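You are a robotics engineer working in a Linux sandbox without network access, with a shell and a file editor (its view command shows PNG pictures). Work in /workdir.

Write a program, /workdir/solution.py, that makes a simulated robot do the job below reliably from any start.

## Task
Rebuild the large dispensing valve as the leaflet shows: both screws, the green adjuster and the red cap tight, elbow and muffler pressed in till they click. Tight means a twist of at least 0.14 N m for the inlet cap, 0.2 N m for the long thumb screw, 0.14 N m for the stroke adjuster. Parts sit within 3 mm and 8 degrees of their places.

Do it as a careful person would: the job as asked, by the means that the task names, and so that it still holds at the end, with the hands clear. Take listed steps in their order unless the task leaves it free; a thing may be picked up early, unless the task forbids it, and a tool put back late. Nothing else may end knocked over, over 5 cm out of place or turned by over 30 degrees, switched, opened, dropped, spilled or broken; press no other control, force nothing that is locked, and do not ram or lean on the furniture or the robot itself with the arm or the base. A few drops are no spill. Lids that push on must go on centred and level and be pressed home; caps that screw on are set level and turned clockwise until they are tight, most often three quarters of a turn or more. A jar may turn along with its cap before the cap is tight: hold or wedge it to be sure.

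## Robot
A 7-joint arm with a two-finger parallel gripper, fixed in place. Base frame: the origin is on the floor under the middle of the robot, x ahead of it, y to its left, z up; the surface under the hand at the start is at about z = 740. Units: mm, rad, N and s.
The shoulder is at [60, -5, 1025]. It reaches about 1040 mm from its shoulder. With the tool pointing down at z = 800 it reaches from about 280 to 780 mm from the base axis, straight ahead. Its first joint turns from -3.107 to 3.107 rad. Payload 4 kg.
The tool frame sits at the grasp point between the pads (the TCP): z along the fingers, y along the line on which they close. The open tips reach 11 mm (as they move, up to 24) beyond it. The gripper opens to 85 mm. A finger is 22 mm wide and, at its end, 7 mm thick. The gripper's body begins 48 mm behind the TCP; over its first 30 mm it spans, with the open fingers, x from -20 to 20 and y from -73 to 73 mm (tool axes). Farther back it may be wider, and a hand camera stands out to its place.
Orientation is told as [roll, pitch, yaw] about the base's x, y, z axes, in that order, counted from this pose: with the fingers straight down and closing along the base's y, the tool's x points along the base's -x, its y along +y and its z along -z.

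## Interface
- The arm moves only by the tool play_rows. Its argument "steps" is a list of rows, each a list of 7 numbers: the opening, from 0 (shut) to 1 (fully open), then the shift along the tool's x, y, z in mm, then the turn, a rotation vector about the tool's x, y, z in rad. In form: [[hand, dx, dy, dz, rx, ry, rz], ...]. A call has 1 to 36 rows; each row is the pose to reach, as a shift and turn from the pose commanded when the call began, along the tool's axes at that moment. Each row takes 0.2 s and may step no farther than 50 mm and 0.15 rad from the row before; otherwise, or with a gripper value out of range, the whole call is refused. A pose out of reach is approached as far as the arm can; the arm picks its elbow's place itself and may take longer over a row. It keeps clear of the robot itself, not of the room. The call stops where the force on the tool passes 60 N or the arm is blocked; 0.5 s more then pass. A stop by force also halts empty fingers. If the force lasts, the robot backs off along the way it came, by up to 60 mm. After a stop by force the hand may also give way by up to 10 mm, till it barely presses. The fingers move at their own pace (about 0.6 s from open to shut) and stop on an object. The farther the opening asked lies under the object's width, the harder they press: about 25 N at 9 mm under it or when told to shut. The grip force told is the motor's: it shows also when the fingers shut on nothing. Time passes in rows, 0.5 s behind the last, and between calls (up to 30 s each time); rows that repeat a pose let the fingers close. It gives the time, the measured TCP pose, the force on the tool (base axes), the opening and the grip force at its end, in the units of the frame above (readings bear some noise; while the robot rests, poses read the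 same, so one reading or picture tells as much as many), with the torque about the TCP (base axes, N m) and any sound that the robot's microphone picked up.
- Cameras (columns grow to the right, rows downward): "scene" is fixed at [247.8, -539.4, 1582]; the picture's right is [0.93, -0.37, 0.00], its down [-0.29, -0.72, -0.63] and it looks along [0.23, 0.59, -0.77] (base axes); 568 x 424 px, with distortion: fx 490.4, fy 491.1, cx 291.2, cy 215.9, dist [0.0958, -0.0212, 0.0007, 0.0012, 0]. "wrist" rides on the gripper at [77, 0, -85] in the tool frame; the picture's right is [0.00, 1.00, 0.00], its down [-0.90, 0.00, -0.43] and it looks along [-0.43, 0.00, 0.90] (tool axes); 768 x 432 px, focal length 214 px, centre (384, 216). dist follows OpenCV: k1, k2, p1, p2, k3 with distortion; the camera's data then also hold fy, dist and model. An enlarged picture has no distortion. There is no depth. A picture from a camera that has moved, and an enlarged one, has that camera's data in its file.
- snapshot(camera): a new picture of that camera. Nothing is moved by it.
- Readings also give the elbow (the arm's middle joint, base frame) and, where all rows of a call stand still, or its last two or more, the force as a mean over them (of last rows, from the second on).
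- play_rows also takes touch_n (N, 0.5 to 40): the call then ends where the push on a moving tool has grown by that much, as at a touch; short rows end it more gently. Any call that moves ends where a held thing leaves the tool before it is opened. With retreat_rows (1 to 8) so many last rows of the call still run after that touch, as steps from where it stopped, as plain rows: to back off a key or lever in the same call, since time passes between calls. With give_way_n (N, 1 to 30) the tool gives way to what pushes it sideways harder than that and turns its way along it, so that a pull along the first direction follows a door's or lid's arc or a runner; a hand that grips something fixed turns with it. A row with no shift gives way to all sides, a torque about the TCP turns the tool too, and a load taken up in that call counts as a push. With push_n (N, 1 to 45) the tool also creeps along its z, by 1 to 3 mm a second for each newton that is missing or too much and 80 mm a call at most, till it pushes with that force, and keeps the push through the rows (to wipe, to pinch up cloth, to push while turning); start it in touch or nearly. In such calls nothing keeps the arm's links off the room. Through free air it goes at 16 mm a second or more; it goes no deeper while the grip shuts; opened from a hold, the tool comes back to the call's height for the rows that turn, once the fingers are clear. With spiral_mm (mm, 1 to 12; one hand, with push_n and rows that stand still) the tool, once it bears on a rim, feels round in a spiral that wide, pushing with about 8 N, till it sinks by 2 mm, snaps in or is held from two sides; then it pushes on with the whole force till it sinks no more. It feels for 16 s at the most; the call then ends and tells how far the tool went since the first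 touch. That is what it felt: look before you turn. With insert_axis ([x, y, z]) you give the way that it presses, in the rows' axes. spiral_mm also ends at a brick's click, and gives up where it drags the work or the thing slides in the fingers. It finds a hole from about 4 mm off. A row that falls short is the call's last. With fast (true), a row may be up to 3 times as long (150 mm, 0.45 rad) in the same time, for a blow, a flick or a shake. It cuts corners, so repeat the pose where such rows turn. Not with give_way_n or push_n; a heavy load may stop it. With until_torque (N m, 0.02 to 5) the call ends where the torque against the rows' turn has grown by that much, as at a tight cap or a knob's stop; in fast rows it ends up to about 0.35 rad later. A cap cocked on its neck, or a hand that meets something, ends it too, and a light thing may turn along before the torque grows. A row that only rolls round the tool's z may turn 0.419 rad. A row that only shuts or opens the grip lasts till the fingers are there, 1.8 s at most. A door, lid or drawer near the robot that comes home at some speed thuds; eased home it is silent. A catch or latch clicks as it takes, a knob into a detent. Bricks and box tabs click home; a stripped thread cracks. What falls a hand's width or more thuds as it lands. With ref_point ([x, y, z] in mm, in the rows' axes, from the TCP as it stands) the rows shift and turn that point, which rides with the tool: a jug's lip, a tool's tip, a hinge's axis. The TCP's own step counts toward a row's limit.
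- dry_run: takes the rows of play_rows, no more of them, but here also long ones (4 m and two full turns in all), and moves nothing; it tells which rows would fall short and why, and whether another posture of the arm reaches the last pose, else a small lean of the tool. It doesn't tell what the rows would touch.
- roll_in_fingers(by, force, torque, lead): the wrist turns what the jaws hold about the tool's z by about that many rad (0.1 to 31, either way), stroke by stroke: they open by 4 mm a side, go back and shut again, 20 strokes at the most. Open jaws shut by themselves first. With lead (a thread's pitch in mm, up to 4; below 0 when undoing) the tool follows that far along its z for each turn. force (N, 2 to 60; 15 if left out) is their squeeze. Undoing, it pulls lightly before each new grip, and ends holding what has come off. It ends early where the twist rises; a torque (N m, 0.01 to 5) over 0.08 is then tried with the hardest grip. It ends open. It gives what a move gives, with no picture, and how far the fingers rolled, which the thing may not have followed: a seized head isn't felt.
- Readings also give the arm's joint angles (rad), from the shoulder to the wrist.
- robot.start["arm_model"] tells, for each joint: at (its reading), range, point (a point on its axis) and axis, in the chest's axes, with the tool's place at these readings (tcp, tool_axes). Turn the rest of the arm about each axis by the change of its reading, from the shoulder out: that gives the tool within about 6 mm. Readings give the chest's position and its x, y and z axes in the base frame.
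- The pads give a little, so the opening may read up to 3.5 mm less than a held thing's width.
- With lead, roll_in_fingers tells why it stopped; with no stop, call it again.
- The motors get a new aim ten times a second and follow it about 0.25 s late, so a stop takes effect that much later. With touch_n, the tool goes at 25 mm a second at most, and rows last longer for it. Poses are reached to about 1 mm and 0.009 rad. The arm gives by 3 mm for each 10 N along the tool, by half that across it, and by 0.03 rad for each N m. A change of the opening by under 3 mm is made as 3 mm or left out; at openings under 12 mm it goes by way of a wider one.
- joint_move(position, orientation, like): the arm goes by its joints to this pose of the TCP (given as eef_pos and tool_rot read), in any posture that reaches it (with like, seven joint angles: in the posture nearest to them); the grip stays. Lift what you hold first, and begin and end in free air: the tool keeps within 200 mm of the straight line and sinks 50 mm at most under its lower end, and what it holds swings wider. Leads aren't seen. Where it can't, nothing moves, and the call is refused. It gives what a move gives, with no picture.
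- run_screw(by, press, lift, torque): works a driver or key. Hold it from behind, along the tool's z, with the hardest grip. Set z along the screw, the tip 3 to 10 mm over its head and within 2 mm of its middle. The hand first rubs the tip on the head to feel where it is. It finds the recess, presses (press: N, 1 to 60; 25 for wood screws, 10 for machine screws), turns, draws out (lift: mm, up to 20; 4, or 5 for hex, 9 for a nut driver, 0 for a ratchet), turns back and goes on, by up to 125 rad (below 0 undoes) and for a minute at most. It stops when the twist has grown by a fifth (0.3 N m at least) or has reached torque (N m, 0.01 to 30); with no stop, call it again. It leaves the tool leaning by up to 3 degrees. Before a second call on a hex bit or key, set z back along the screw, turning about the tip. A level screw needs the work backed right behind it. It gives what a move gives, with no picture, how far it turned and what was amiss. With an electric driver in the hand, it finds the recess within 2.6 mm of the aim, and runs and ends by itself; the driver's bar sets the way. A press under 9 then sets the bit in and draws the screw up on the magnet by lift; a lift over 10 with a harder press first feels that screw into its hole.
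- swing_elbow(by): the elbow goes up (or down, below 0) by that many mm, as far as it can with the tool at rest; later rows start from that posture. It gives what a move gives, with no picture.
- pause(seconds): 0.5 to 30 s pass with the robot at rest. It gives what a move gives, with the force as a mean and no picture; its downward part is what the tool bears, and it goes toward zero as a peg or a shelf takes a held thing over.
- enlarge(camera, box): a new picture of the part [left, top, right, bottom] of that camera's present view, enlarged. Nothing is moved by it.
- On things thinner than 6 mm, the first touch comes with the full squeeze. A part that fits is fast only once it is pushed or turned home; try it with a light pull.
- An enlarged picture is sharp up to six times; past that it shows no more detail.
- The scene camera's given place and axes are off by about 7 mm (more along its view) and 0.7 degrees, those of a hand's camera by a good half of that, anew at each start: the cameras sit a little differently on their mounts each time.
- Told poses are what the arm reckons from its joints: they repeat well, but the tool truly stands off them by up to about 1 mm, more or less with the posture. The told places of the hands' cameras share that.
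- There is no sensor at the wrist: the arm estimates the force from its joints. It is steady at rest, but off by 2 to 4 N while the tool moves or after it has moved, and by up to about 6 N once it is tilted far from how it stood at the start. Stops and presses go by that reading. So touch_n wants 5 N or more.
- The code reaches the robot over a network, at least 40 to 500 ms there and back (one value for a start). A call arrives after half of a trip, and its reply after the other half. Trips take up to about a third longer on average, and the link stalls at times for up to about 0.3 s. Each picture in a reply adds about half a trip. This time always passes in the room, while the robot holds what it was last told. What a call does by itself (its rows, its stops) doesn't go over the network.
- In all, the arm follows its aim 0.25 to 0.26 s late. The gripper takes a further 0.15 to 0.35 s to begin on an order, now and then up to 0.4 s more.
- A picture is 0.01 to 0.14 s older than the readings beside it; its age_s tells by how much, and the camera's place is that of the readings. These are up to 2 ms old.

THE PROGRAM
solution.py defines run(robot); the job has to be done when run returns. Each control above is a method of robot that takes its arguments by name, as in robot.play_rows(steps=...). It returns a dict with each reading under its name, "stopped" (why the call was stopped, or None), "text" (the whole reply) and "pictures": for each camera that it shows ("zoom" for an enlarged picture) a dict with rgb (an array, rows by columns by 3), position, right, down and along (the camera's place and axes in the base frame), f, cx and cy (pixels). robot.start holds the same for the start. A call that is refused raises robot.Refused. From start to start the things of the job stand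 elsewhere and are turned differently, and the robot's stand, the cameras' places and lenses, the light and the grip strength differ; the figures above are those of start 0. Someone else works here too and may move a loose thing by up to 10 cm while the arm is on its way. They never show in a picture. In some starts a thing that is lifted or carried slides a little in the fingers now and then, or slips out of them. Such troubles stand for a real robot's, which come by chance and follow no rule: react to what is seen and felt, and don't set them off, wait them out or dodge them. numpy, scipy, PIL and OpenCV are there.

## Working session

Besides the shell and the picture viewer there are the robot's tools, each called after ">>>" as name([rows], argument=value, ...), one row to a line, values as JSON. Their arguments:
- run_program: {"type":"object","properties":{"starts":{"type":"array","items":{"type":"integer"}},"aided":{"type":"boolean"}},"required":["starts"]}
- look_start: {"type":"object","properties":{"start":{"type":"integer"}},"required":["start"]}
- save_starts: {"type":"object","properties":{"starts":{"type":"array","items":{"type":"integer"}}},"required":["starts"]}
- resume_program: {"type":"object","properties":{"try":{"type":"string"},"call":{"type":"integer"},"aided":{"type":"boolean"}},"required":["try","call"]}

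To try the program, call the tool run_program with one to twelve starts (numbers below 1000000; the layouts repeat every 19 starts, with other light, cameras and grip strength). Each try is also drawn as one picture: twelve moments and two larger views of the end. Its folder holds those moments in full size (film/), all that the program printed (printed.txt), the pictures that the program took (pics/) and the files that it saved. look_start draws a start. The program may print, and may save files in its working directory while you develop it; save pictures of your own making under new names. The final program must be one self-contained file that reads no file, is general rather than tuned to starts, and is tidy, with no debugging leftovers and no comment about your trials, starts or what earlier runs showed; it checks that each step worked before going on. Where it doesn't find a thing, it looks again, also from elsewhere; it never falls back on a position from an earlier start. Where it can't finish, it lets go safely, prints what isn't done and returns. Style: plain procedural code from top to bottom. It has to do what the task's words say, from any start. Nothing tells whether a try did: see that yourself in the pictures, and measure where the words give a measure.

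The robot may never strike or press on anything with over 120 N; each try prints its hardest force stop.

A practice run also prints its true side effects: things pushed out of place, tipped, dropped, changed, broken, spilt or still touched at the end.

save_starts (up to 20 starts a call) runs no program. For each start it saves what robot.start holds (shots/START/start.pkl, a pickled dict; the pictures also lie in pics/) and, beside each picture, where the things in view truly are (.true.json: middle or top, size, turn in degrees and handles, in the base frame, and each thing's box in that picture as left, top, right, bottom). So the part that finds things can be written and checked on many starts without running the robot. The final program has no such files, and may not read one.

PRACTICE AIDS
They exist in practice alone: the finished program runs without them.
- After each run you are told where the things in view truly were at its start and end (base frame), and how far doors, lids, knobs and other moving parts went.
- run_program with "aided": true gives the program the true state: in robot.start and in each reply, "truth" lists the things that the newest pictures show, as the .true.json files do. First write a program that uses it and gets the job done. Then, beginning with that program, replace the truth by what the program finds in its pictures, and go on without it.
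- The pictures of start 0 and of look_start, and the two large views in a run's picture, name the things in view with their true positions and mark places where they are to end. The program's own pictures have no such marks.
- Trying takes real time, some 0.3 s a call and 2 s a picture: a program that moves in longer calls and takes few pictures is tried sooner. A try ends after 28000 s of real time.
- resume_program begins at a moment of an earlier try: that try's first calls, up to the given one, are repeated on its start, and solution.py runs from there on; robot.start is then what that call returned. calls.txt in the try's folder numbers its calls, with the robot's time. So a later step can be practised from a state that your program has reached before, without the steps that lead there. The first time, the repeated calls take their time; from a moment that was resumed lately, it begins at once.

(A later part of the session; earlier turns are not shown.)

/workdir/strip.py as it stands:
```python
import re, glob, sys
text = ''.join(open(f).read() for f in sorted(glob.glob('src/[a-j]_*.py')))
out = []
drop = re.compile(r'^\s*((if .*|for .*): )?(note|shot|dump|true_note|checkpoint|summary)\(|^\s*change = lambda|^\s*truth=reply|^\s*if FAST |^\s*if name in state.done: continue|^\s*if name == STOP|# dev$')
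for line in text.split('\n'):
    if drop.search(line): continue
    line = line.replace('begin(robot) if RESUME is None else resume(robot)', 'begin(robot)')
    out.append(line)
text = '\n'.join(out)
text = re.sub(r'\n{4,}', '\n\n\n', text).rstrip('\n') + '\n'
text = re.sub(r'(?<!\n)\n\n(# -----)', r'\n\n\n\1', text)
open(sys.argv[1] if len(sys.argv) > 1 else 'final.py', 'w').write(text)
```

```bash
cd /workdir; cp -r src src_bak9; python3 strip.py; python3 lint.py; awk 'length>120' final.py; wc final.py; cp final.py solution.py; python3 -c "import solution"; sed -n 1,330p solution.py
```

```text
unused top ['run']
attrs never read set()
no doc ['spin', 'pose_of', 'apply', 'unapply', 'unit', 'wrap', 'heading', 'block', 'ring', 'through', 'pair', 'dowels', 'rack', 'lying', 'rolled', 'project', 'in_frame', 'pixels_per_mm', 'sample', 'yaw_of', 'tilt_of', 'bearing', 'raised', 'turned_about', 'tool_now', 'wrist_of', 'lowest', 'set_opening', 'new_thing', 'hull_of', 'middle_of', 'kind_of', 'best_of', 'gap_from', 'around', 'tips_height', 'plan_onward', 'stands_proud']
  2133  13133 106141 final.py
"""Rebuilds the large dispensing valve as its leaflet shows.

Lengths are in mm and angles in rad, in the robot's base frame. A pose is a 4 x 4 matrix.
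"""
import functools
import itertools
import math
import re
from types import SimpleNamespace

import cv2
import numpy as np
from scipy import ndimage, optimize, spatial
from scipy.spatial.transform import Rotation

PI = math.pi
UP = np.array([0.0, 0.0, 1.0])
CORNERS = np.stack(np.meshgrid(*[[-1, 1]] * 3), -1).reshape(-1, 3)
state = SimpleNamespace()


# ---------------------------------------------------------------- poses

def spin(vector):
    return Rotation.from_rotvec(vector).as_matrix()


def pose_of(place=(0, 0, 0), axes=np.eye(3)):
    pose = np.eye(4)
    pose[:3, :3], pose[:3, 3] = axes, place
    return pose


def apply(pose, points):
    return np.asarray(points, float) @ pose[:3, :3].T + pose[:3, 3]


def unapply(pose, points):
    return (np.asarray(points, float) - pose[:3, 3]) @ pose[:3, :3]


def unit(vectors):
    return vectors / (np.linalg.norm(vectors, axis=-1, keepdims=True) + 1e-9)


def wrap(angle):
    return (angle + PI) % (2 * PI) - PI


def slope_of(pose):
    """The angle between a pose's z and the upright."""
    return math.acos(np.clip(pose[2, 2], -1, 1))


def heading(vector):
    return math.atan2(vector[1], vector[0])


# ---------------------------------------------------------------- shapes

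def turned(colour, *profile, at=(0, 0, 0), axes=np.eye(3)):
    """A solid of revolution; its profile lists (radius, height) from the bottom up."""
    radii, heights = np.array(profile, float).T
    return SimpleNamespace(colour=colour, radii=radii, heights=heights, pose=pose_of(at, axes),
                           half=np.array([radii.max(), radii.max(), np.ptp(heights) / 2]),
                           middle=np.array([0, 0, (heights[0] + heights[-1]) / 2]),
                           corners=np.vstack([circle(radius, z, 5)[0] for radius, z in profile]))


def block(colour, xs, ys, zs):
    limits = np.array([xs, ys, zs], float)
    return SimpleNamespace(colour=colour, radii=None, pose=pose_of(limits.mean(axis=1)),
                           half=np.ptp(limits, axis=1) / 2, middle=np.zeros(3),
                           corners=CORNERS * np.ptp(limits, axis=1) / 2)


def hole(x, y, z, radius, chamfer=0.0, depth=None, colour=None, facing=1):
    """The mouth of a hole in a face that looks up (or down); colour is what shows inside it."""
    depth = chamfer if depth is None else depth
    rims = [(radius + chamfer, z)] + ([(radius, z - facing * depth)] if chamfer else [])
    return SimpleNamespace(at=np.array([x, y, z], float), rims=rims, colour=colour, facing=facing)


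def circle(radius, z, spacing):
    """Points along a level circle, and its direction at each."""
    angles = np.linspace(0, 2 * PI, max(10, round(2 * PI * radius / spacing)), endpoint=False)
    cos, sin = np.cos(angles), np.sin(angles)
    return np.c_[radius * cos, radius * sin, 0 * cos + z], np.c_[-sin, cos, 0 * cos]


def line(start, end, spacing):
    """Points along a line, and its direction at each."""
    count = max(1, round(np.linalg.norm(end - start) / spacing))
    points = start + (np.arange(count)[:, None] + 0.5) / count * (end - start)
    return points, np.tile(unit(end - start), (count, 1))


def gap_to(solid, points):
    """Distance of points (in the shape's frame) from a solid; below 0 inside it."""
    local = unapply(solid.pose, points)
    if solid.radii is None:
        over = np.abs(local) - solid.half
    else:
        radius = np.interp(local[..., 2], solid.heights + 1e-6 * np.arange(len(solid.heights)), solid.radii)
        over = np.stack([np.hypot(local[..., 0], local[..., 1]) - radius,
                         np.abs(local[..., 2] - solid.middle[2]) - solid.half[2]], -1)
    return np.linalg.norm(np.maximum(over, 0), axis=-1) + np.minimum(over.max(axis=-1), 0)


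def skin_of(solid, spacing):
    """Points spread over a solid's surface."""
    if solid.radii is None:
        faces = []
        for axis in range(3):
            ticks = [line(-solid.half[[k]], solid.half[[k]], spacing)[0][:, 0] for k in range(3)]
            ticks[axis] = [-solid.half[axis], solid.half[axis]]
            faces.append(np.stack(np.meshgrid(*ticks), -1).reshape(-1, 3))
    else:
        corners = np.c_[np.r_[0, solid.radii, 0], np.r_[solid.heights[0], solid.heights, solid.heights[-1]]]
        faces = [circle(radius, z, spacing)[0] for a, b in zip(corners, corners[1:])
                 if np.linalg.norm(b - a) > 1.5 for radius, z in line(a, b, spacing)[0]]
    return apply(solid.pose, np.vstack(faces))


def shape(solids, holes=(), spacing=1.5):
    """A thing's model: its solids, the points along its edges, and coloured points on its skin."""
    edges, lifts, skin, colours = [], [], [], []
    for solid in solids:
        if solid.radii is None:
            own = [line(a, b, spacing) for a in solid.corners for b in solid.corners
                   if (b > a).sum() == 1 == (a != b).sum()]
        else:
            own = [circle(radius, z, spacing) for radius, z in zip(solid.radii, solid.heights)]
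        edges += [(apply(solid.pose, points), along @ solid.pose[:3, :3].T) for points, along in own]
        lifts += [0 * points for points, _ in own]
        skin.append(skin_of(solid, 1.6 * spacing))
        colours += [solid.colour] * len(skin[-1])
    skin, colours = np.vstack(skin), np.array(colours, object)
    for mouth in holes:
        for radius, z in mouth.rims:
            points, along = circle(radius, z, min(spacing, 1.5))
            edges.append((points + mouth.at * [1, 1, 0], along))
            lifts.append(0 * points + UP * (mouth.at[2] - z))
        within = np.linalg.norm((skin - mouth.at) * [1, 1, 20], axis=1) < mouth.rims[0][0] + 0.3
        colours[within] = mouth.colour
    points, along = (np.vstack(column) for column in zip(*edges))
    painted = np.array([colour is not None for colour in colours])
    return SimpleNamespace(solids=solids, holes=holes, spacing=spacing, points=points, along=along,
                           probes=points + np.vstack(lifts), skin=skin[painted], colours=colours[painted],
                           hull=np.vstack([skin, points]))


def in_sight(model, points, eye, holes=()):
    """Which points (in the model's frame) the model doesn't hide from the eye; it may look down some holes."""
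    steps = np.array([0.7, 1.5, 2.5, 4, 6, 9, 13, 18, 24, 32, 42, 55, 70, 90, 115])[:, None, None]
    rays = points + steps * unit(eye - points)
    gaps = np.min([gap_to(solid, rays) for solid in model.solids], axis=0)
    for mouth in holes:
        gaps = np.maximum(gaps, mouth.rims[-1][0] - np.linalg.norm((rays - mouth.at)[..., :2], axis=-1))
    return gaps.min(axis=0) > -0.08


def outline(model, eye):
    """The points and directions of all edges and contours that show from the eye (model's frame)."""
    found, probes = [(model.points, model.along)], [model.probes]
    for solid in model.solids:
        if solid.radii is None:
            continue
        local = unapply(solid.pose, eye)
        for r0, r1, z0, z1 in zip(solid.radii, solid.radii[1:], solid.heights, solid.heights[1:]):
            cos = (r0 + (r1 - r0) * (local[2] - z0) / max(z1 - z0, 1e-6)) / max(np.hypot(*local[:2]), 1e-6)
            if z1 - z0 < 2.5 or abs(cos) > 0.95:
                continue
            for angle in heading(local) + np.array([-1, 1]) * math.acos(cos):
                out = np.array([math.cos(angle), math.sin(angle), 0])
                ends = apply(solid.pose, [r0 * out + z0 * UP, r1 * out + z1 * UP])
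                found.append(line(*ends, 0.7 * model.spacing))
                probes.append(found[-1][0])
    points, along = (np.vstack(column) for column in zip(*found))
    shown = in_sight(model, np.vstack(probes), eye)
    return points[shown], along[shown]


# ---------------------------------------------------------------- the things of the job
# A part's frame has its origin under its foot and z up, as the part sits in the finished valve.
# The valve's frame has its origin in the mouth of the bore, and x towards the inlet.

def ring(colour, radius, height, *holes):
    return shape([turned(colour, (radius - 1, 0), (radius, 1), (radius, height - 1), (radius - 1, height))], holes, 1.0)


def through(height, radius, chamfer, colour=None):
    return hole(0, 0, height, radius, chamfer, colour=colour), hole(0, 0, 0, radius, chamfer, facing=-1)


def pair(x, z, radius, chamfer, facing=1):
    return [hole(side * x, 0, z, radius, chamfer, facing=facing) for side in (-1, 1)]


def underside(radius):
    """The holes in the foot of a block: its bore and those for the dowels and the screws."""
    return [hole(0, 0, 0, radius, facing=-1)] + pair(23, 0, 2.8, 0.9, -1) + pair(SCREW_X, 0, 3.4, 0, -1)


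def dowels(foot, top):
    return [turned(None, (2.4, foot), (2.4, top - 1), (1.4, top), at=(side * 23, 0, 0)) for side in (-1, 1)]


def rack(height, holes):
    tabs = [block("white", (side * 84 - 6, side * 84 + 6), (-15, 15), (0, 2)) for side in (-1, 1)]
    bolts = [turned(None, (4.2, 2), (4.2, 6), at=(side * 84, 0, 0)) for side in (-1, 1)]
    return shape([block("white", (-78, 78), (-15, 15), (0, height))] + tabs + bolts,
                 [hole(x, 0, height, radius, 0.9) for x, radius in holes], 2.5)


SIDEWAYS = spin([0, PI / 2, 0])
INLET_X, SCREW_X, BLUE_X, RED_X = 83.0, 35.0, -70.0, -100.0
MODELS = {
    "valve": shape(
        [block("dark", (-60, 115.5), (-42, 42), (-72, -65.5)), block("metal", (-42, 100), (-22, 22), (-40, 0)),
         turned("brass", (10.2, 0), (10.2, 17.6), at=(INLET_X, 0, 0))] + dowels(0, 22)
        + [turned(None, (4.2, -65.5), (4.2, -60.5), at=(x, y, 0)) for x in (-49, 104.5) for y in (-31.2, 31.2)],
        [hole(0, 0, 0, 11, 1), hole(INLET_X, 0, 17.6, 8.1)] + pair(SCREW_X, 0, 3.3, 0.75), 2.5),
    "low rack": rack(19, [(-60, 4.2), (0, 3.2), (60, 4.2)]),
    "tall rack": rack(44, [(-62, 3.3), (0, 3.2), (62, 3.3)]),
    "strainer": shape([turned("slate", (6.2, 0), (7.1, 1), (7.1, 24)), turned("brass", (7.2, 24), (7.2, 28))],
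                      [hole(0, 0, 28, 4.9, colour="metal")], 1.0),
    "cap": shape([turned("red", (14, 0), (14, 28.8), (12.8, 30))], [hole(0, 0, 0, 10.5, colour="red", facing=-1)], 1.2),
    "seat": ring("slate", 10.5, 18, hole(0, 0, 18, 3.4, 2.9, 3.3, "dark"), hole(0, 0, 0, 3.3, facing=-1)),
    "lantern ring": ring("brass", 10.5, 15, *through(15, 3.4, 1.5)),
    "packing": ring("white", 10.5, 12, *through(12, 3.3, 1.5)),
    "plate": shape([block("tan", (-42, 42), (-22, 22), (0, 12))],
                   [hole(0, 0, 12, 11, 0.9)] + pair(23, 12, 2.8, 0.6) + pair(SCREW_X, 12, 3.4, 0.6), 2.0),
    "cylinder": shape([block("metal", (-42, 42), (-22, 22), (0, 46))] + dowels(46, 54),
                      [hole(0, 0, 46, 15, 1.1, colour="metal")] + pair(SCREW_X, 46, 3.4, 0.8) + underside(3.3), 2.0),
    "buffer ring": ring("orange", 14, 12, *through(12, 7.8, 0.5)),
    "piston": shape(
        [turned("metal", (0.6, 0), (2.95, 4.7), (2.95, 56)),
         turned("metal", (13.6, 56), (14.6, 57), (14.6, 59.7), (14.6, 65.3), (14.6, 68), (13.6, 69)),
         turned("metal", (7, 69), (7, 92.8), (5.8, 94))], (), 1.5),
    "spring": shape([turned("blue", (9.85, 1.2), (9.85, 24.8))],
                    [hole(0, 0, 24.8, 7.6), hole(0, 0, 1.2, 7.6, facing=-1)], 1.0),
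    "cup": shape([turned("yellow", (12.6, 0), (12.6, 9.9), (11.4, 11))],
                 [hole(0, 0, 0, 10.3, colour="yellow", facing=-1)], 1.0),
    "cover": shape(
        [block("dark", (-42, 42), (-22, 22), (0, 26)), block("dark", (-112, -42), (-22, 22), (0, 12)),
         turned("metal", (8.7, 26), (8.7, 31))]
        + [turned(None, (radius, 12), (radius, 22), at=(x, 0, 0)) for x, radius in ((BLUE_X, 7.5), (RED_X, 8.5))]
        + [turned("blue", (6.7, 24.5), (6.7, 27), at=(BLUE_X, 0, 0)),
           turned("red", (7.7, 24.5), (7.7, 27), at=(RED_X, 0, 0))],
        [hole(0, 0, 31, 4.1, 1.1), hole(BLUE_X, 0, 27, 2.9, 0.7), hole(RED_X, 0, 27, 3.9, 0.7)]
        + pair(SCREW_X, 26, 3.4, 1.1) + underside(14), 2.0),
    "screw": shape([turned("metal", (2.2, 0), (2.95, 1), (2.95, 93)), turned("metal", (6, 93), (6, 105)),
                    turned("metal", (12.2, 105), (12.2, 118.2), (11.4, 119))], (), 1.5),
    "adjuster": shape([turned("metal", (2.9, 0), (3.85, 1), (3.85, 9.3)), turned("metal", (7.05, 9.3), (7.05, 37.2)),
                       turned("green", (14.1, 37.2), (14.1, 51), (13.1, 52))], (), 1.2),
    "elbow": shape([turned("metal", (2.2, 0), (3, 1), (3, 13)), turned("blue", (6.5, 13), (6.5, 35.8), (5.3, 37)),
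                    turned("blue", (5.5, 0), (5.5, 16), at=(0, 0, 30.3), axes=SIDEWAYS),
                    turned("metal", (4.9, 16), (4.9, 18.9), at=(0, 0, 30.3), axes=SIDEWAYS)], (), 1.0),
    "muffler": shape([turned("dark", (3.1, 0), (3.9, 1), (3.9, 13)), turned("dark", (8.85, 13), (8.85, 20)),
                      turned("white", (8.55, 20), (8.55, 45), (6.6, 47))], (), 1.2),
}


def resting(model, axes):
    """The pose in which a thing that is turned so rests on z = 0, with its middle over the origin."""
    points = model.hull @ axes.T
    return pose_of(-np.r_[(points.min(axis=0) + points.max(axis=0))[:2] / 2, points[:, 2].min()], axes)


def lying(slope=0.0, roll=0.0):
    return spin([0, PI / 2 - slope, 0]) @ spin(roll * UP)


def rolled(angle):
    return spin([angle, 0, 0])


STANDING, OVERTURNED = np.eye(3), spin([0, PI, 0])
WAYS_UP = {"piston": [lying(), lying(-0.29)], "screw": [lying(0.089)], "adjuster": [lying(0.245), OVERTURNED],
           "elbow": [lying(roll=PI / 2), lying(roll=-PI / 2)], "muffler": [lying(), OVERTURNED],
           "cylinder": [STANDING, rolled(PI / 2), lying(), rolled(PI - 0.37)],
           "cover": [STANDING, rolled(PI / 2), rolled(-PI / 2), lying(), OVERTURNED],
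           **dict.fromkeys(["lantern ring", "packing", "buffer ring", "spring"], [STANDING, lying()]),
           **dict.fromkeys(["plate", "valve", "low rack", "tall rack"], [STANDING])}
RESTS = {kind: [resting(model, axes) for axes in WAYS_UP.get(kind, [STANDING, lying(), OVERTURNED])]
         for kind, model in MODELS.items()}
# These look nearly the same end for end, over these lengths.
TWO_ENDED = {"strainer": 28, "cap": 30, "seat": 18, "cup": 11, "cylinder": 46}
LONG_PARTS = ("piston", "screw", "adjuster", "elbow", "muffler")
HOVER, SEATED = 14.0, 4.5


def socket(host, x, seat, mouth, entry=None, turn=0.0, slack=0.0, lead=0.0, torque=0.0):
    """A place on a host, x along it, with the heights (in its frame) of the seated foot, the rim and the way in.

    A thread (with its lead, and the torque that makes it tight) or a catch first holds the foot up by the slack.
    """
    return SimpleNamespace(host=host, pose=pose_of((x, 0, seat), spin(turn * UP)), mouth=mouth, slack=slack,
                           rise=(mouth if entry is None else entry) - seat + HOVER, lead=lead, torque=torque)


# The parts in the leaflet's order.
SOCKETS = {
    "strainer": socket("valve", INLET_X, 0, 17.6),
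    "cap": socket("valve", INLET_X, 5, 0, entry=28, slack=3.5, lead=1.5, torque=0.14),
    "seat": socket("valve", 0, -34, 0),
    "lantern ring": socket("valve", 0, -15.7, 0),
    "packing": socket("valve", 0, -0.5, 0),
    "plate": socket("valve", 0, 0, 0, entry=22),
    "cylinder": socket("plate", 0, 12, 12, entry=22),
    "buffer ring": socket("cylinder", 0, 8, 46),
    "piston": socket("cylinder", 0, -35.5, 46, entry=54),
    "spring": socket("cylinder", 0, 33.5, 46, entry=60),
    "cup": socket("cylinder", 0, 54, 46, entry=61),
    "cover": socket("cylinder", 0, 46, 46, entry=66),
    "first screw": socket("cover", SCREW_X, -66.7, 26, slack=7.2, lead=1.0, torque=0.2),
    "second screw": socket("cover", -SCREW_X, -66.7, 26, slack=7.2, lead=1.0, torque=0.2),
    "adjuster": socket("cover", 0, 21.3, 31, slack=3.7, lead=1.0, torque=0.14),
    "elbow": socket("cover", BLUE_X, 14.2, 27, turn=-PI / 2, slack=1.0),
    "muffler": socket("cover", RED_X, 14.2, 27, slack=1.0),
}


# ---------------------------------------------------------------- fitting shapes to pictures

FINE = 2000.0  # Filtered pictures are kept as whole multiples of 1 / FINE, which halves their size.


def project(view, points):
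```

>>> run_program(starts=[1000,1001,1002,1003,1004,1005,1006])

```text
start 1000: the program ran to its end; ended at 1410 s after 423 calls; force stops 0; side effects: none; picture: runs/041_start1000/film.png
truly, at the start (base frame, mm): carbide seat middle [513.0, 146.0, 749.0], turned -102.0 degrees; lantern ring middle [460.0, 75.0, 747.0], turned -25.0 degrees; stem packing middle [617.0, 71.0, 746.0], turned -124.0 degrees; isolator plate middle [404.0, -62.0, 746.0], turned 40.0 degrees; air cylinder middle [411.0, -381.0, 767.0], turned -136.0 degrees; buffer ring middle [630.0, -161.0, 746.0], turned -6.0 degrees; closing spring middle [664.0, -15.0, 753.0], turned 89.0 degrees; spring cup middle [412.0, 188.0, 745.0], turned -173.0 degrees; cylinder cover middle [555.0, -321.0, 755.0], turned 51.0 degrees; inlet strainer middle [599.0, 136.0, 754.0], turned -19.0 degrees; needle piston middle [472.0, -203.0, 754.0], turned -61.0 degrees; inlet cap middle [503.0, 234.0, 755.0], turned 178.0 degrees; long thumb screw middle [668.0, -238.0, 803.0], turned -90.0 degrees; long thumb screw middle [668.0, -362.0, 803.0], turned -90.0 degrees; stroke adjuster middle [615.0, 323.0, 751.0], turned 61.0 degrees; air elbow middle [453.0, 245.0, 746.0], turned -34.0 degrees
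truly, at the end (base frame, mm): isolator plate middle [568.0, -70.0, 818.0], turned -90.0 degrees; air cylinder middle [568.0, -70.0, 851.0], turned -90.0 degrees; cylinder cover middle [568.0, -105.0, 885.0], turned -90.0 degrees; inlet cap middle [568.0, 12.0, 831.0], turned 91.0 degrees; long thumb screw middle [568.0, -105.0, 863.0], turned -179.0 degrees; long thumb screw middle [568.0, -35.0, 863.0], turned -178.0 degrees; stroke adjuster middle [568.0, -70.0, 917.0], turned -88.0 degrees; air elbow middle [574.0, -140.0, 903.0], turned -87.0 degrees; exhaust muffler middle [567.0, -170.0, 908.0], turned -147.0 degrees

start 1001: the program ran to its end; ended at 1388 s after 409 calls; force stops 0; side effects: none; picture: runs/041_start1001/film.png
truly, at the start (base frame, mm): carbide seat middle [669.0, 324.0, 749.0], turned -86.0 degrees; lantern ring middle [517.0, 267.0, 747.0], turned -56.0 degrees; stem packing middle [497.0, 96.0, 746.0], turned 3.0 degrees; isolator plate middle [463.0, -93.0, 746.0], turned 104.0 degrees; air cylinder middle [723.0, 68.0, 767.0], turned 2.0 degrees; buffer ring middle [622.0, 330.0, 746.0], turned -174.0 degrees; closing spring middle [455.0, 153.0, 753.0], turned 164.0 degrees; spring cup middle [649.0, 229.0, 745.0], turned -179.0 degrees; cylinder cover middle [584.0, -78.0, 755.0], turned -128.0 degrees; inlet strainer middle [472.0, 314.0, 754.0], turned -40.0 degrees; needle piston middle [437.0, -183.0, 754.0], turned 170.0 degrees; inlet cap middle [596.0, 282.0, 755.0], turned -83.0 degrees; long thumb screw middle [718.0, -88.0, 803.0], turned -90.0 degrees; long thumb screw middle [718.0, -212.0, 803.0], turned -90.0 degrees; stroke adjuster middle [699.0, 160.0, 751.0], turned -22.0 degrees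; air elbow middle [776.0, 345.0, 746.0], turned 168.0 degrees
truly, at the end (base frame, mm): isolator plate middle [618.0, 80.0, 818.0], turned 90.0 degrees; air cylinder middle [618.0, 80.0, 851.0], turned -90.0 degrees; cylinder cover middle [618.0, 45.0, 885.0], turned -90.0 degrees; inlet cap middle [618.0, 162.0, 831.0], turned 154.0 degrees; long thumb screw middle [618.0, 45.0, 863.0], turned 145.0 degrees; long thumb screw middle [618.0, 115.0, 863.0], turned 171.0 degrees; stroke adjuster middle [618.0, 80.0, 917.0], turned -99.0 degrees; air elbow middle [624.0, 10.0, 903.0], turned -87.0 degrees; exhaust muffler middle [618.0, -20.0, 908.0], turned -148.0 degrees

start 1002: the program ran to its end; ended at 1500 s after 441 calls; force stops 0; side effects: none; picture: runs/041_start1002/film.png
truly, at the start (base frame, mm): carbide seat middle [378.0, 7.0, 749.0], turned 99.0 degrees; lantern ring middle [611.0, 230.0, 747.0], turned 160.0 degrees; stem packing middle [719.0, 130.0, 746.0], turned 138.0 degrees; isolator plate middle [557.0, -294.0, 746.0], turned -92.0 degrees; air cylinder middle [463.0, -321.0, 767.0], turned -139.0 degrees; buffer ring middle [717.0, 47.0, 746.0], turned -130.0 degrees; closing spring middle [415.0, 299.0, 753.0], turned -36.0 degrees; spring cup middle [532.0, 130.0, 745.0], turned -177.0 degrees; cylinder cover middle [446.0, -102.0, 755.0], turned 143.0 degrees; inlet strainer middle [578.0, -118.0, 754.0], turned 58.0 degrees; needle piston middle [636.0, -23.0, 754.0], turned 65.0 degrees; inlet cap middle [592.0, 159.0, 755.0], turned 10.0 degrees; long thumb screw middle [668.0, -188.0, 803.0], turned -90.0 degrees; long thumb screw middle [668.0, -312.0, 803.0], turned -90.0 degrees; stroke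 adjuster middle [708.0, 204.0, 751.0], turned 40.0 degrees; air elbow middle [484.0, 13.0, 746.0], turned -151.0 degrees
truly, at the end (base frame, mm): isolator plate middle [568.0, -20.0, 818.0], turned -90.0 degrees; air cylinder middle [568.0, -20.0, 851.0], turned 90.0 degrees; cylinder cover middle [568.0, -55.0, 885.0], turned -90.0 degrees; inlet cap middle [568.0, 62.0, 831.0], turned -96.0 degrees; long thumb screw middle [568.0, 15.0, 863.0], turned 164.0 degrees; long thumb screw middle [568.0, -55.0, 863.0], turned 180.0 degrees; stroke adjuster middle [568.0, -20.0, 917.0], turned 15.0 degrees; air elbow middle [574.0, -89.0, 903.0], turned -88.0 degrees; exhaust muffler middle [568.0, -120.0, 908.0], turned -101.0 degrees

start 1003: the program ran to its end; ended at 1584 s after 434 calls; force stops 0; side effects: none; picture: runs/041_start1003/film.png
truly, at the start (base frame, mm): carbide seat middle [663.0, 398.0, 749.0], turned -104.0 degrees; lantern ring middle [626.0, 258.0, 747.0], turned 109.0 degrees; stem packing middle [834.0, 400.0, 746.0], turned 177.0 degrees; isolator plate middle [874.0, -148.0, 746.0], turned 100.0 degrees; air cylinder middle [444.0, 113.0, 767.0], turned 48.0 degrees; buffer ring middle [725.0, 163.0, 746.0], turned -44.0 degrees; closing spring middle [497.0, 359.0, 753.0], turned 102.0 degrees; spring cup middle [455.0, 396.0, 745.0], turned 83.0 degrees; cylinder cover middle [587.0, -134.0, 755.0], turned -76.0 degrees; inlet strainer middle [667.0, 242.0, 754.0], turned -69.0 degrees; needle piston middle [711.0, 115.0, 755.0], turned 42.0 degrees; inlet cap middle [529.0, 234.0, 755.0], turned -171.0 degrees; long thumb screw middle [718.0, -88.0, 803.0], turned -90.0 degrees; long thumb screw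 middle [718.0, -212.0, 803.0], turned -90.0 degrees; stroke adjuster middle [407.0, 257.0, 751.0], turned -121.0 degrees; air elbow middle [561.0, 13.0, 749.0], turned 145.0 degrees
truly, at the end (base frame, mm): isolator plate middle [618.0, 80.0, 818.0], turned -89.0 degrees; air cylinder middle [618.0, 80.0, 851.0], turned -89.0 degrees; cylinder cover middle [618.0, 46.0, 885.0], turned -90.0 degrees; inlet cap middle [618.0, 162.0, 831.0], turned 83.0 degrees; long thumb screw middle [618.0, 45.0, 863.0], turned 149.0 degrees; long thumb screw middle [618.0, 115.0, 863.0], turned 166.0 degrees; stroke adjuster middle [618.0, 81.0, 917.0], turned 94.0 degrees; air elbow middle [625.0, 11.0, 903.0], turned -88.0 degrees; exhaust muffler middle [619.0, -19.0, 908.0], turned -104.0 degrees

start 1004: the program ran to its end; ended at 1455 s after 416 calls; force stops 0; side effects: none; picture: runs/041_start1004/film.png
truly, at the start (base frame, mm): carbide seat middle [470.0, 84.0, 749.0], turned -30.0 degrees; lantern ring middle [726.0, 150.0, 747.0], turned 84.0 degrees; stem packing middle [534.0, 209.0, 746.0], turned 58.0 degrees; isolator plate middle [533.0, -277.0, 746.0], turned -81.0 degrees; air cylinder middle [631.0, -247.0, 767.0], turned -106.0 degrees; buffer ring middle [577.0, 285.0, 746.0], turned -119.0 degrees; closing spring middle [640.0, 224.0, 753.0], turned -24.0 degrees; spring cup middle [447.0, 363.0, 745.0], turned 172.0 degrees; cylinder cover middle [492.0, -45.0, 755.0], turned -76.0 degrees; inlet strainer middle [525.0, 347.0, 754.0], turned -146.0 degrees; needle piston middle [626.0, -123.0, 754.0], turned 64.0 degrees; inlet cap middle [704.0, 17.0, 755.0], turned 41.0 degrees; long thumb screw middle [718.0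, -138.0, 803.0], turned -90.0 degrees; long thumb screw middle [718.0, -262.0, 803.0], turned -90.0 degrees; stroke adjuster middle [770.0, 216.0, 751.0], turned 136.0 degrees; air elbow middle [739.0, 411.0, 746.0], turned -30.0 degrees
truly, at the end (base frame, mm): isolator plate middle [618.0, 30.0, 818.0], turned -90.0 degrees; air cylinder middle [618.0, 30.0, 851.0], turned -90.0 degrees; cylinder cover middle [618.0, -5.0, 885.0], turned -90.0 degrees; inlet cap middle [618.0, 112.0, 831.0], turned -55.0 degrees; long thumb screw middle [618.0, -5.0, 863.0], turned 163.0 degrees; long thumb screw middle [618.0, 65.0, 863.0], turned 167.0 degrees; stroke adjuster middle [618.0, 30.0, 917.0], turned 104.0 degrees; air elbow middle [624.0, -40.0, 903.0], turned -87.0 degrees; exhaust muffler middle [618.0, -70.0, 908.0], turned -146.0 degrees

start 1005: the program ran to its end; ended at 1441 s after 422 calls; force stops 0; side effects: none; picture: runs/041_start1005/film.png
truly, at the start (base frame, mm): carbide seat middle [411.0, 178.0, 749.0], turned -120.0 degrees; lantern ring middle [534.0, 340.0, 747.0], turned 95.0 degrees; stem packing middle [482.0, 373.0, 746.0], turned 7.0 degrees; isolator plate middle [621.0, 84.0, 746.0], turned -72.0 degrees; air cylinder middle [356.0, -72.0, 767.0], turned 86.0 degrees; buffer ring middle [332.0, 204.0, 746.0], turned 30.0 degrees; closing spring middle [314.0, 414.0, 753.0], turned 4.0 degrees; spring cup middle [312.0, 361.0, 745.0], turned -82.0 degrees; cylinder cover middle [449.0, -152.0, 755.0], turned -115.0 degrees; inlet strainer middle [439.0, 90.0, 754.0], turned -86.0 degrees; needle piston middle [452.0, 5.0, 754.0], turned -62.0 degrees; inlet cap middle [629.0, 210.0, 755.0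], turned 14.0 degrees; long thumb screw middle [618.0, -38.0, 803.0], turned -90.0 degrees; long thumb screw middle [618.0, -162.0, 803.0], turned -90.0 degrees; stroke adjuster middle [399.0, 333.0, 751.0], turned -139.0 degrees; air elbow middle [683.0, 371.0, 746.0], turned -15.0 degrees
truly, at the end (base frame, mm): isolator plate middle [518.0, 130.0, 818.0], turned 90.0 degrees; air cylinder middle [518.0, 130.0, 851.0], turned 90.0 degrees; cylinder cover middle [518.0, 95.0, 885.0], turned -90.0 degrees; inlet cap middle [518.0, 212.0, 831.0], turned -108.0 degrees; long thumb screw middle [518.0, 95.0, 863.0], turned 137.0 degrees; long thumb screw middle [518.0, 165.0, 863.0], turned 160.0 degrees; stroke adjuster middle [518.0, 130.0, 917.0], turned 93.0 degrees; air elbow middle [525.0, 60.0, 903.0], turned -87.0 degrees; exhaust muffler middle [519.0, 30.0, 908.0], turned -145.0 degrees; blue elbow middle [360.0, -290.0, 765.0], turned -90.0 degrees

start 1006: the program ran to its end; ended at 1403 s after 418 calls; force stops 0; side effects: none; picture: runs/041_start1006/film.png
truly, at the start (base frame, mm): carbide seat middle [576.0, 172.0, 749.0], turned 172.0 degrees; lantern ring middle [528.0, -56.0, 747.0], turned -120.0 degrees; stem packing middle [551.0, 264.0, 746.0], turned 172.0 degrees; isolator plate middle [544.0, -172.0, 746.0], turned 102.0 degrees; air cylinder middle [559.0, -432.0, 767.0], turned -166.0 degrees; buffer ring middle [591.0, 129.0, 746.0], turned -124.0 degrees; closing spring middle [735.0, 57.0, 753.0], turned -66.0 degrees; spring cup middle [530.0, 54.0, 745.0], turned -41.0 degrees; cylinder cover middle [730.0, -113.0, 755.0], turned -123.0 degrees; inlet strainer middle [538.0, -14.0, 754.0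], turned 167.0 degrees; needle piston middle [446.0, -182.0, 754.0], turned 169.0 degrees; inlet cap middle [428.0, -47.0, 755.0], turned -48.0 degrees; long thumb screw middle [718.0, -238.0, 803.0], turned -90.0 degrees; long thumb screw middle [718.0, -362.0, 803.0], turned -90.0 degrees; stroke adjuster middle [630.0, 114.0, 751.0], turned -23.0 degrees; air elbow middle [498.0, 203.0, 746.0], turned 148.0 degrees
truly, at the end (base frame, mm): isolator plate middle [618.0, -70.0, 818.0], turned 90.0 degrees; air cylinder middle [618.0, -70.0, 851.0], turned 90.0 degrees; cylinder cover middle [618.0, -105.0, 885.0], turned -90.0 degrees; inlet cap middle [618.0, 12.0, 831.0], turned -136.0 degrees; long thumb screw middle [618.0, -35.0, 863.0], turned 155.0 degrees; long thumb screw middle [618.0, -105.0, 863.0], turned 180.0 degrees; stroke adjuster middle [618.0, -70.0, 917.0], turned -142.0 degrees; air elbow middle [624.0, -140.0, 903.0], turned -90.0 degrees; exhaust muffler middle [618.0, -170.0, 908.0], turned -148.0 degrees
```

```bash
cd /workdir; for d in runs/041_*; do echo "$d: printed $(wc -c < $d/printed.txt) bytes"; done; ls runs/041_start1005; grep -c . runs/041_start1005/calls.txt; grep -i "roll_in" runs/041_start1005/calls.txt | cut -c1-250 | head -30; grep -rl "blue elbow" shots/*/ 2>/dev/null | head -3
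```

```text
runs/041_start1000: printed 0 bytes
runs/041_start1001: printed 0 bytes
runs/041_start1002: printed 0 bytes
runs/041_start1003: printed 0 bytes
runs/041_start1004: printed 0 bytes
runs/041_start1005: printed 0 bytes
runs/041_start1006: printed 0 bytes
calls.txt
film
film.png
pics
printed.txt
solution.py
422
87 253.4 s roll_in_fingers
88 277.4 s roll_in_fingers
89 289.6 s roll_in_fingers
294 720.4 s roll_in_fingers
295 779.9 s roll_in_fingers
296 841.4 s roll_in_fingers
297 853.8 s roll_in_fingers
320 966.8 s roll_in_fingers
321 1026.2 s roll_in_fingers
322 1089.3 s roll_in_fingers
323 1121.1 s roll_in_fingers
347 1233.3 s roll_in_fingers
348 1285.4 s roll_in_fingers
349 1297.5 s roll_in_fingers
```

View /workdir/runs/041_start1005/film.png

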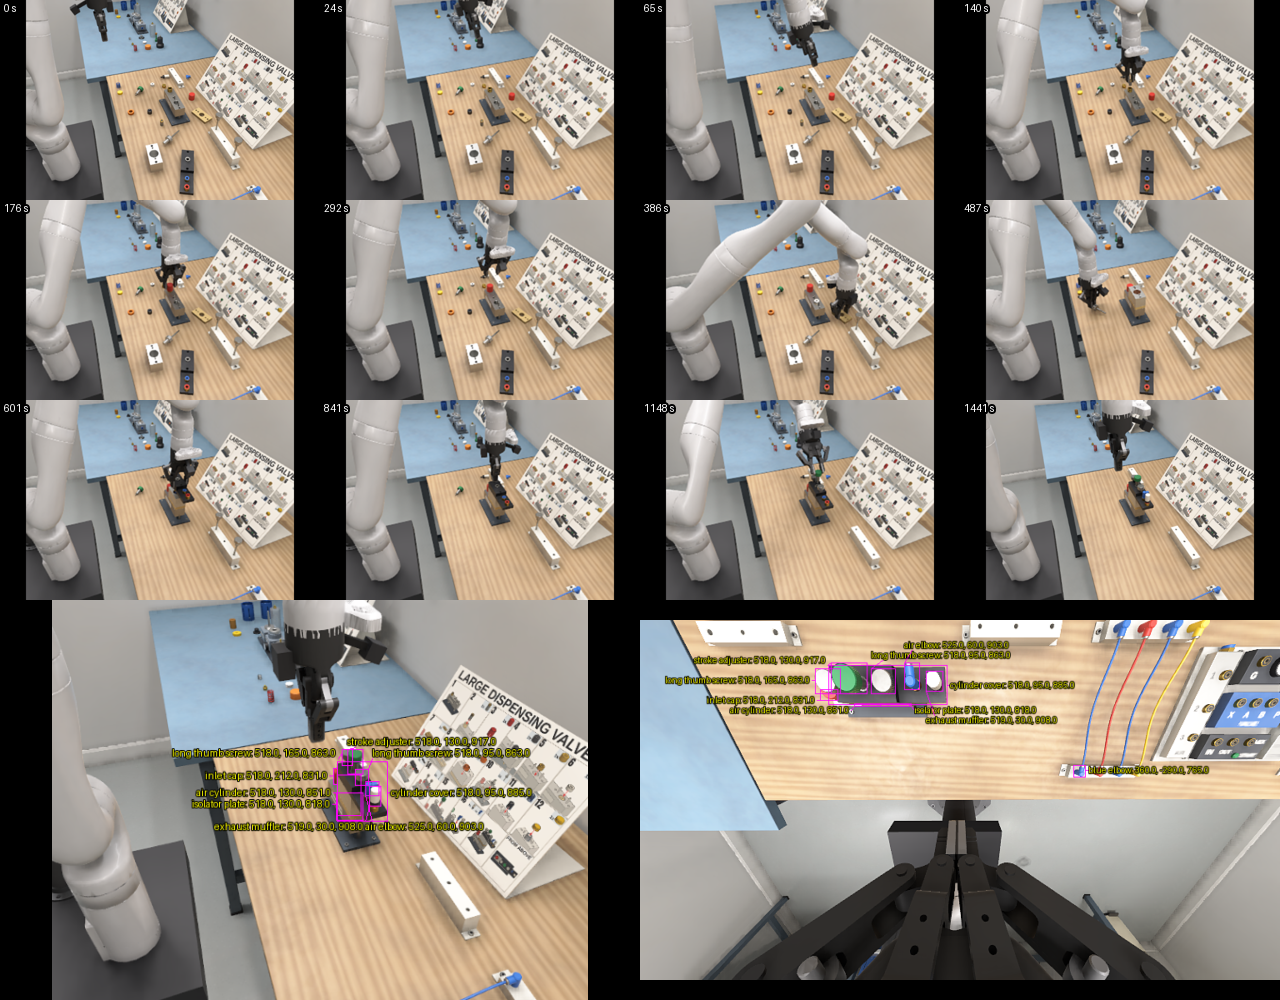

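>>> run_program(starts=[1007,1008,1009,1010,1011,1012,1013])

```text
start 1007: the program ran to its end; ended at 1414 s after 402 calls; force stops 0; side effects: none; picture: runs/042_start1007/film.png
truly, at the start (base frame, mm): carbide seat middle [512.0, 265.0, 749.0], turned -171.0 degrees; lantern ring middle [531.0, -117.0, 747.0], turned -157.0 degrees; stem packing middle [322.0, 54.0, 746.0], turned 122.0 degrees; isolator plate middle [641.0, -68.0, 746.0], turned -3.0 degrees; air cylinder middle [353.0, -213.0, 767.0], turned 40.0 degrees; buffer ring middle [447.0, 218.0, 746.0], turned 150.0 degrees; closing spring middle [662.0, 16.0, 753.0], turned -165.0 degrees; spring cup middle [409.0, 49.0, 745.0], turned -129.0 degrees; cylinder cover middle [476.0, -241.0, 755.0], turned 113.0 degrees; inlet strainer middle [412.0, -65.0, 754.0], turned 67.0 degrees; needle piston middle [348.0, -96.0, 754.0], turned -165.0 degrees; inlet cap middle [674.0, 77.0, 755.0], turned 119.0 degrees; long thumb screw middle [618.0, -188.0, 803.0], turned -90.0 degrees; long thumb screw middle [618.0, -312.0, 803.0], turned -90.0 degrees; stroke adjuster middle [350.0, 227.0, 751.0], turned -41.0 degrees; air elbow middle [414.0, 110.0, 746.0], turned 109.0 degrees
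truly, at the end (base frame, mm): isolator plate middle [518.0, -20.0, 818.0], turned -90.0 degrees; air cylinder middle [518.0, -20.0, 851.0], turned -90.0 degrees; cylinder cover middle [518.0, -55.0, 885.0], turned -90.0 degrees; inlet cap middle [518.0, 62.0, 831.0], turned 29.0 degrees; long thumb screw middle [518.0, -55.0, 863.0], turned 167.0 degrees; long thumb screw middle [518.0, 15.0, 863.0], turned -174.0 degrees; stroke adjuster middle [518.0, -20.0, 917.0], turned 92.0 degrees; air elbow middle [524.0, -90.0, 903.0], turned -87.0 degrees; exhaust muffler middle [517.0, -120.0, 908.0], turned -101.0 degrees

start 1008: the program ran to its end; ended at 1494 s after 439 calls; force stops 0; side effects: none; picture: runs/042_start1008/film.png
truly, at the start (base frame, mm): carbide seat middle [449.0, 313.0, 749.0], turned -85.0 degrees; lantern ring middle [517.0, 474.0, 747.0], turned 150.0 degrees; stem packing middle [666.0, 468.0, 746.0], turned 11.0 degrees; isolator plate middle [448.0, -234.0, 746.0], turned -88.0 degrees; air cylinder middle [493.0, -24.0, 767.0], turned 76.0 degrees; buffer ring middle [316.0, 24.0, 746.0], turned 42.0 degrees; closing spring middle [459.0, 237.0, 753.0], turned -41.0 degrees; spring cup middle [377.0, 385.0, 745.0], turned 9.0 degrees; cylinder cover middle [376.0, 149.0, 755.0], turned 156.0 degrees; inlet strainer middle [669.0, 22.0, 754.0], turned -155.0 degrees; needle piston middle [386.0, -15.0, 754.0], turned -170.0 degrees; inlet cap middle [456.0, 406.0, 755.0], turned -165.0 degrees; long thumb screw middle [618.0, -38.0, 803.0], turned -90.0 degrees; long thumb screw middle [618.0, -162.0, 803.0], turned -90.0 degrees; stroke adjuster middle [397.0, 242.0, 750.0], turned -138.0 degrees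; air elbow middle [665.0, 158.0, 746.0], turned -73.0 degrees
truly, at the end (base frame, mm): isolator plate middle [518.0, 130.0, 818.0], turned -90.0 degrees; air cylinder middle [518.0, 130.0, 851.0], turned -90.0 degrees; cylinder cover middle [519.0, 95.0, 885.0], turned -90.0 degrees; inlet cap middle [518.0, 212.0, 831.0], turned 53.0 degrees; long thumb screw middle [518.0, 165.0, 863.0], turned 146.0 degrees; long thumb screw middle [518.0, 95.0, 863.0], turned 162.0 degrees; stroke adjuster middle [518.0, 130.0, 917.0], turned 82.0 degrees; air elbow middle [525.0, 61.0, 903.0], turned -88.0 degrees; exhaust muffler middle [519.0, 30.0, 908.0], turned -102.0 degrees; blue elbow middle [360.0, -290.0, 765.0], turned -90.0 degrees

start 1009: the program ran to its end; ended at 1452 s after 415 calls; force stops 0; side effects: none; picture: runs/042_start1009/film.png
truly, at the start (base frame, mm): carbide seat middle [688.0, 340.0, 749.0], turned -142.0 degrees; lantern ring middle [424.0, 248.0, 747.0], turned 7.0 degrees; stem packing middle [497.0, 283.0, 746.0], turned -69.0 degrees; isolator plate middle [357.0, 81.0, 746.0], turned 174.0 degrees; air cylinder middle [517.0, -289.0, 767.0], turned 162.0 degrees; buffer ring middle [612.0, 21.0, 746.0], turned -176.0 degrees; closing spring middle [447.0, 59.0, 753.0], turned 74.0 degrees; spring cup middle [397.0, 201.0, 745.0], turned 2.0 degrees; cylinder cover middle [432.0, -179.0, 755.0], turned 150.0 degrees; inlet strainer middle [415.0, 298.0, 754.0], turned -141.0 degrees; needle piston middle [623.0, 92.0, 754.0], turned 128.0 degrees; inlet cap middle [615.0, -77.0, 755.0], turned -146.0 degrees; long thumb screw middle [618.0, -188.0, 803.0], turned -90.0 degrees; long thumb screw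 middle [618.0, -312.0, 803.0], turned -90.0 degrees; stroke adjuster middle [493.0, 153.0, 751.0], turned -162.0 degrees; air elbow middle [399.0, 141.0, 746.0], turned -27.0 degrees
truly, at the end (base frame, mm): isolator plate middle [518.0, -20.0, 818.0], turned 91.0 degrees; air cylinder middle [518.0, -20.0, 851.0], turned 91.0 degrees; cylinder cover middle [518.0, -55.0, 885.0], turned -89.0 degrees; inlet cap middle [518.0, 62.0, 831.0], turned 126.0 degrees; long thumb screw middle [518.0, 15.0, 863.0], turned 160.0 degrees; long thumb screw middle [518.0, -55.0, 863.0], turned 179.0 degrees; stroke adjuster middle [518.0, -20.0, 917.0], turned 92.0 degrees; air elbow middle [525.0, -89.0, 903.0], turned -87.0 degrees; exhaust muffler middle [519.0, -120.0, 908.0], turned -145.0 degrees

start 1010: the program ran to its end; ended at 1641 s after 455 calls; force stops 0; side effects: none; picture: runs/042_start1010/film.png
truly, at the start (base frame, mm): carbide seat middle [623.0, 314.0, 749.0], turned 153.0 degrees; lantern ring middle [369.0, 185.0, 747.0], turned 179.0 degrees; stem packing middle [347.0, 74.0, 746.0], turned -54.0 degrees; isolator plate middle [614.0, -60.0, 746.0], turned -131.0 degrees; air cylinder middle [439.0, -127.0, 767.0], turned -175.0 degrees; buffer ring middle [744.0, 349.0, 746.0], turned 61.0 degrees; closing spring middle [390.0, 118.0, 753.0], turned -127.0 degrees; spring cup middle [360.0, 288.0, 745.0], turned -118.0 degrees; cylinder cover middle [382.0, -253.0, 755.0], turned 48.0 degrees; inlet strainer middle [300.0, 40.0, 754.0], turned 71.0 degrees; needle piston middle [365.0, -403.0, 754.0], turned 9.0 degrees; inlet cap middle [454.0, 177.0, 755.0], turned 135.0 degrees; long thumb screw middle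 [568.0, -188.0, 803.0], turned -90.0 degrees; long thumb screw middle [568.0, -312.0, 803.0], turned -90.0 degrees; stroke adjuster middle [537.0, 16.0, 751.0], turned -67.0 degrees; air elbow middle [450.0, 297.0, 746.0], turned -24.0 degrees
truly, at the end (base frame, mm): isolator plate middle [468.0, -20.0, 818.0], turned 90.0 degrees; air cylinder middle [468.0, -20.0, 851.0], turned 90.0 degrees; cylinder cover middle [468.0, -55.0, 885.0], turned -90.0 degrees; inlet cap middle [468.0, 62.0, 831.0], turned 27.0 degrees; long thumb screw middle [468.0, 15.0, 863.0], turned 164.0 degrees; long thumb screw middle [468.0, -55.0, 863.0], turned -176.0 degrees; stroke adjuster middle [468.0, -20.0, 917.0], turned 105.0 degrees; air elbow middle [474.0, -90.0, 903.0], turned -90.0 degrees; exhaust muffler middle [468.0, -120.0, 908.0], turned -145.0 degrees

start 1011: the program ran to its end; ended at 1520 s after 433 calls; force stops 0; side effects: none; picture: runs/042_start1011/film.png
truly, at the start (base frame, mm): carbide seat middle [466.0, 156.0, 749.0], turned 54.0 degrees; lantern ring middle [566.0, 286.0, 747.0], turned 129.0 degrees; stem packing middle [835.0, 378.0, 746.0], turned -114.0 degrees; isolator plate middle [451.0, -90.0, 746.0], turned -32.0 degrees; air cylinder middle [592.0, -207.0, 767.0], turned 170.0 degrees; buffer ring middle [681.0, 73.0, 746.0], turned 148.0 degrees; closing spring middle [540.0, 415.0, 753.0], turned -140.0 degrees; spring cup middle [633.0, 419.0, 745.0], turned 94.0 degrees; cylinder cover middle [566.0, -45.0, 755.0], turned -91.0 degrees; inlet strainer middle [612.0, 336.0, 754.0], turned 19.0 degrees; needle piston middle [475.0, 62.0, 754.0], turned 71.0 degrees; inlet cap middle [666.0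, 16.0, 755.0], turned -117.0 degrees; long thumb screw middle [718.0, -38.0, 803.0], turned -90.0 degrees; long thumb screw middle [718.0, -162.0, 803.0], turned -90.0 degrees; stroke adjuster middle [489.0, 313.0, 751.0], turned 131.0 degrees; air elbow middle [719.0, 223.0, 746.0], turned 31.0 degrees
truly, at the end (base frame, mm): isolator plate middle [618.0, 130.0, 818.0], turned -90.0 degrees; air cylinder middle [618.0, 130.0, 851.0], turned 90.0 degrees; cylinder cover middle [618.0, 95.0, 885.0], turned -90.0 degrees; inlet cap middle [618.0, 212.0, 831.0], turned 83.0 degrees; long thumb screw middle [618.0, 165.0, 863.0], turned 145.0 degrees; long thumb screw middle [618.0, 95.0, 863.0], turned 171.0 degrees; stroke adjuster middle [618.0, 130.0, 917.0], turned -88.0 degrees; air elbow middle [625.0, 60.0, 903.0], turned -90.0 degrees; exhaust muffler middle [618.0, 30.0, 908.0], turned -142.0 degrees; blue elbow middle [460.0, -290.0, 765.0], turned -90.0 degrees

start 1012: the program ran to its end; ended at 1504 s after 435 calls; force stops 0; side effects: none; picture: runs/042_start1012/film.png
truly, at the start (base frame, mm): carbide seat middle [395.0, 256.0, 749.0], turned -99.0 degrees; lantern ring middle [511.0, -165.0, 747.0], turned 155.0 degrees; stem packing middle [348.0, 205.0, 746.0], turned -90.0 degrees; isolator plate middle [716.0, -344.0, 746.0], turned 12.0 degrees; air cylinder middle [355.0, -209.0, 767.0], turned 32.0 degrees; buffer ring middle [583.0, 125.0, 746.0], turned -142.0 degrees; closing spring middle [461.0, 320.0, 753.0], turned 47.0 degrees; spring cup middle [310.0, 249.0, 745.0], turned -24.0 degrees; cylinder cover middle [393.0, -31.0, 755.0], turned -17.0 degrees; inlet strainer middle [600.0, 80.0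, 754.0], turned 19.0 degrees; needle piston middle [537.0, -326.0, 754.0], turned 162.0 degrees; inlet cap middle [683.0, -20.0, 755.0], turned 178.0 degrees; long thumb screw middle [618.0, -188.0, 803.0], turned -90.0 degrees; long thumb screw middle [618.0, -312.0, 803.0], turned -90.0 degrees; stroke adjuster middle [627.0, 18.0, 751.0], turned 90.0 degrees; air elbow middle [416.0, 58.0, 746.0], turned -20.0 degrees
truly, at the end (base frame, mm): isolator plate middle [518.0, -20.0, 818.0], turned -89.0 degrees; air cylinder middle [518.0, -20.0, 851.0], turned -89.0 degrees; cylinder cover middle [518.0, -55.0, 885.0], turned -90.0 degrees; inlet cap middle [518.0, 62.0, 831.0], turned 127.0 degrees; long thumb screw middle [518.0, 15.0, 863.0], turned -165.0 degrees; long thumb screw middle [518.0, -55.0, 863.0], turned 175.0 degrees; stroke adjuster middle [518.0, -20.0, 917.0], turned 36.0 degrees; air elbow middle [525.0, -91.0, 903.0], turned -94.0 degrees; exhaust muffler middle [519.0, -120.0, 908.0], turned -127.0 degrees

start 1013: the program ran to its end; ended at 1566 s after 423 calls; force stops 0; side effects: none; picture: runs/042_start1013/film.png
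truly, at the start (base frame, mm): carbide seat middle [591.0, 189.0, 749.0], turned 87.0 degrees; lantern ring middle [672.0, 366.0, 747.0], turned -95.0 degrees; stem packing middle [391.0, 354.0, 746.0], turned -69.0 degrees; isolator plate middle [311.0, 77.0, 746.0], turned 34.0 degrees; air cylinder middle [472.0, -128.0, 767.0], turned 151.0 degrees; buffer ring middle [498.0, 332.0, 746.0], turned 54.0 degrees; closing spring middle [414.0, 271.0, 753.0], turned -175.0 degrees; spring cup middle [265.0, 258.0, 745.0], turned 112.0 degrees; cylinder cover middle [450.0, -26.0, 755.0], turned -4.0 degrees; inlet strainer middle [509.0, 229.0, 754.0], turned -150.0 degrees; needle piston middle [461.0, -274.0, 754.0], turned -79.0 degrees; inlet cap middle [462.0, 248.0, 755.0], turned 167.0 degrees; long thumb screw middle [568.0, -88.0, 803.0], turned -90.0 degrees; long thumb screw middle [568.0, -212.0, 803.0], turned -90.0 degrees; stroke adjuster middle [632.0, 89.0, 751.0], turned 62.0 degrees; air elbow middle [331.0, 424.0, 746.0], turned -50.0 degrees
truly, at the end (base frame, mm): isolator plate middle [468.0, 80.0, 818.0], turned -90.0 degrees; air cylinder middle [468.0, 80.0, 851.0], turned 90.0 degrees; cylinder cover middle [468.0, 45.0, 885.0], turned -90.0 degrees; inlet cap middle [468.0, 162.0, 831.0], turned 41.0 degrees; long thumb screw middle [468.0, 45.0, 863.0], turned 159.0 degrees; long thumb screw middle [468.0, 115.0, 863.0], turned 160.0 degrees; stroke adjuster middle [468.0, 80.0, 917.0], turned -89.0 degrees; air elbow middle [474.0, 10.0, 903.0], turned -88.0 degrees; exhaust muffler middle [468.0, -20.0, 908.0], turned -146.0 degrees
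```

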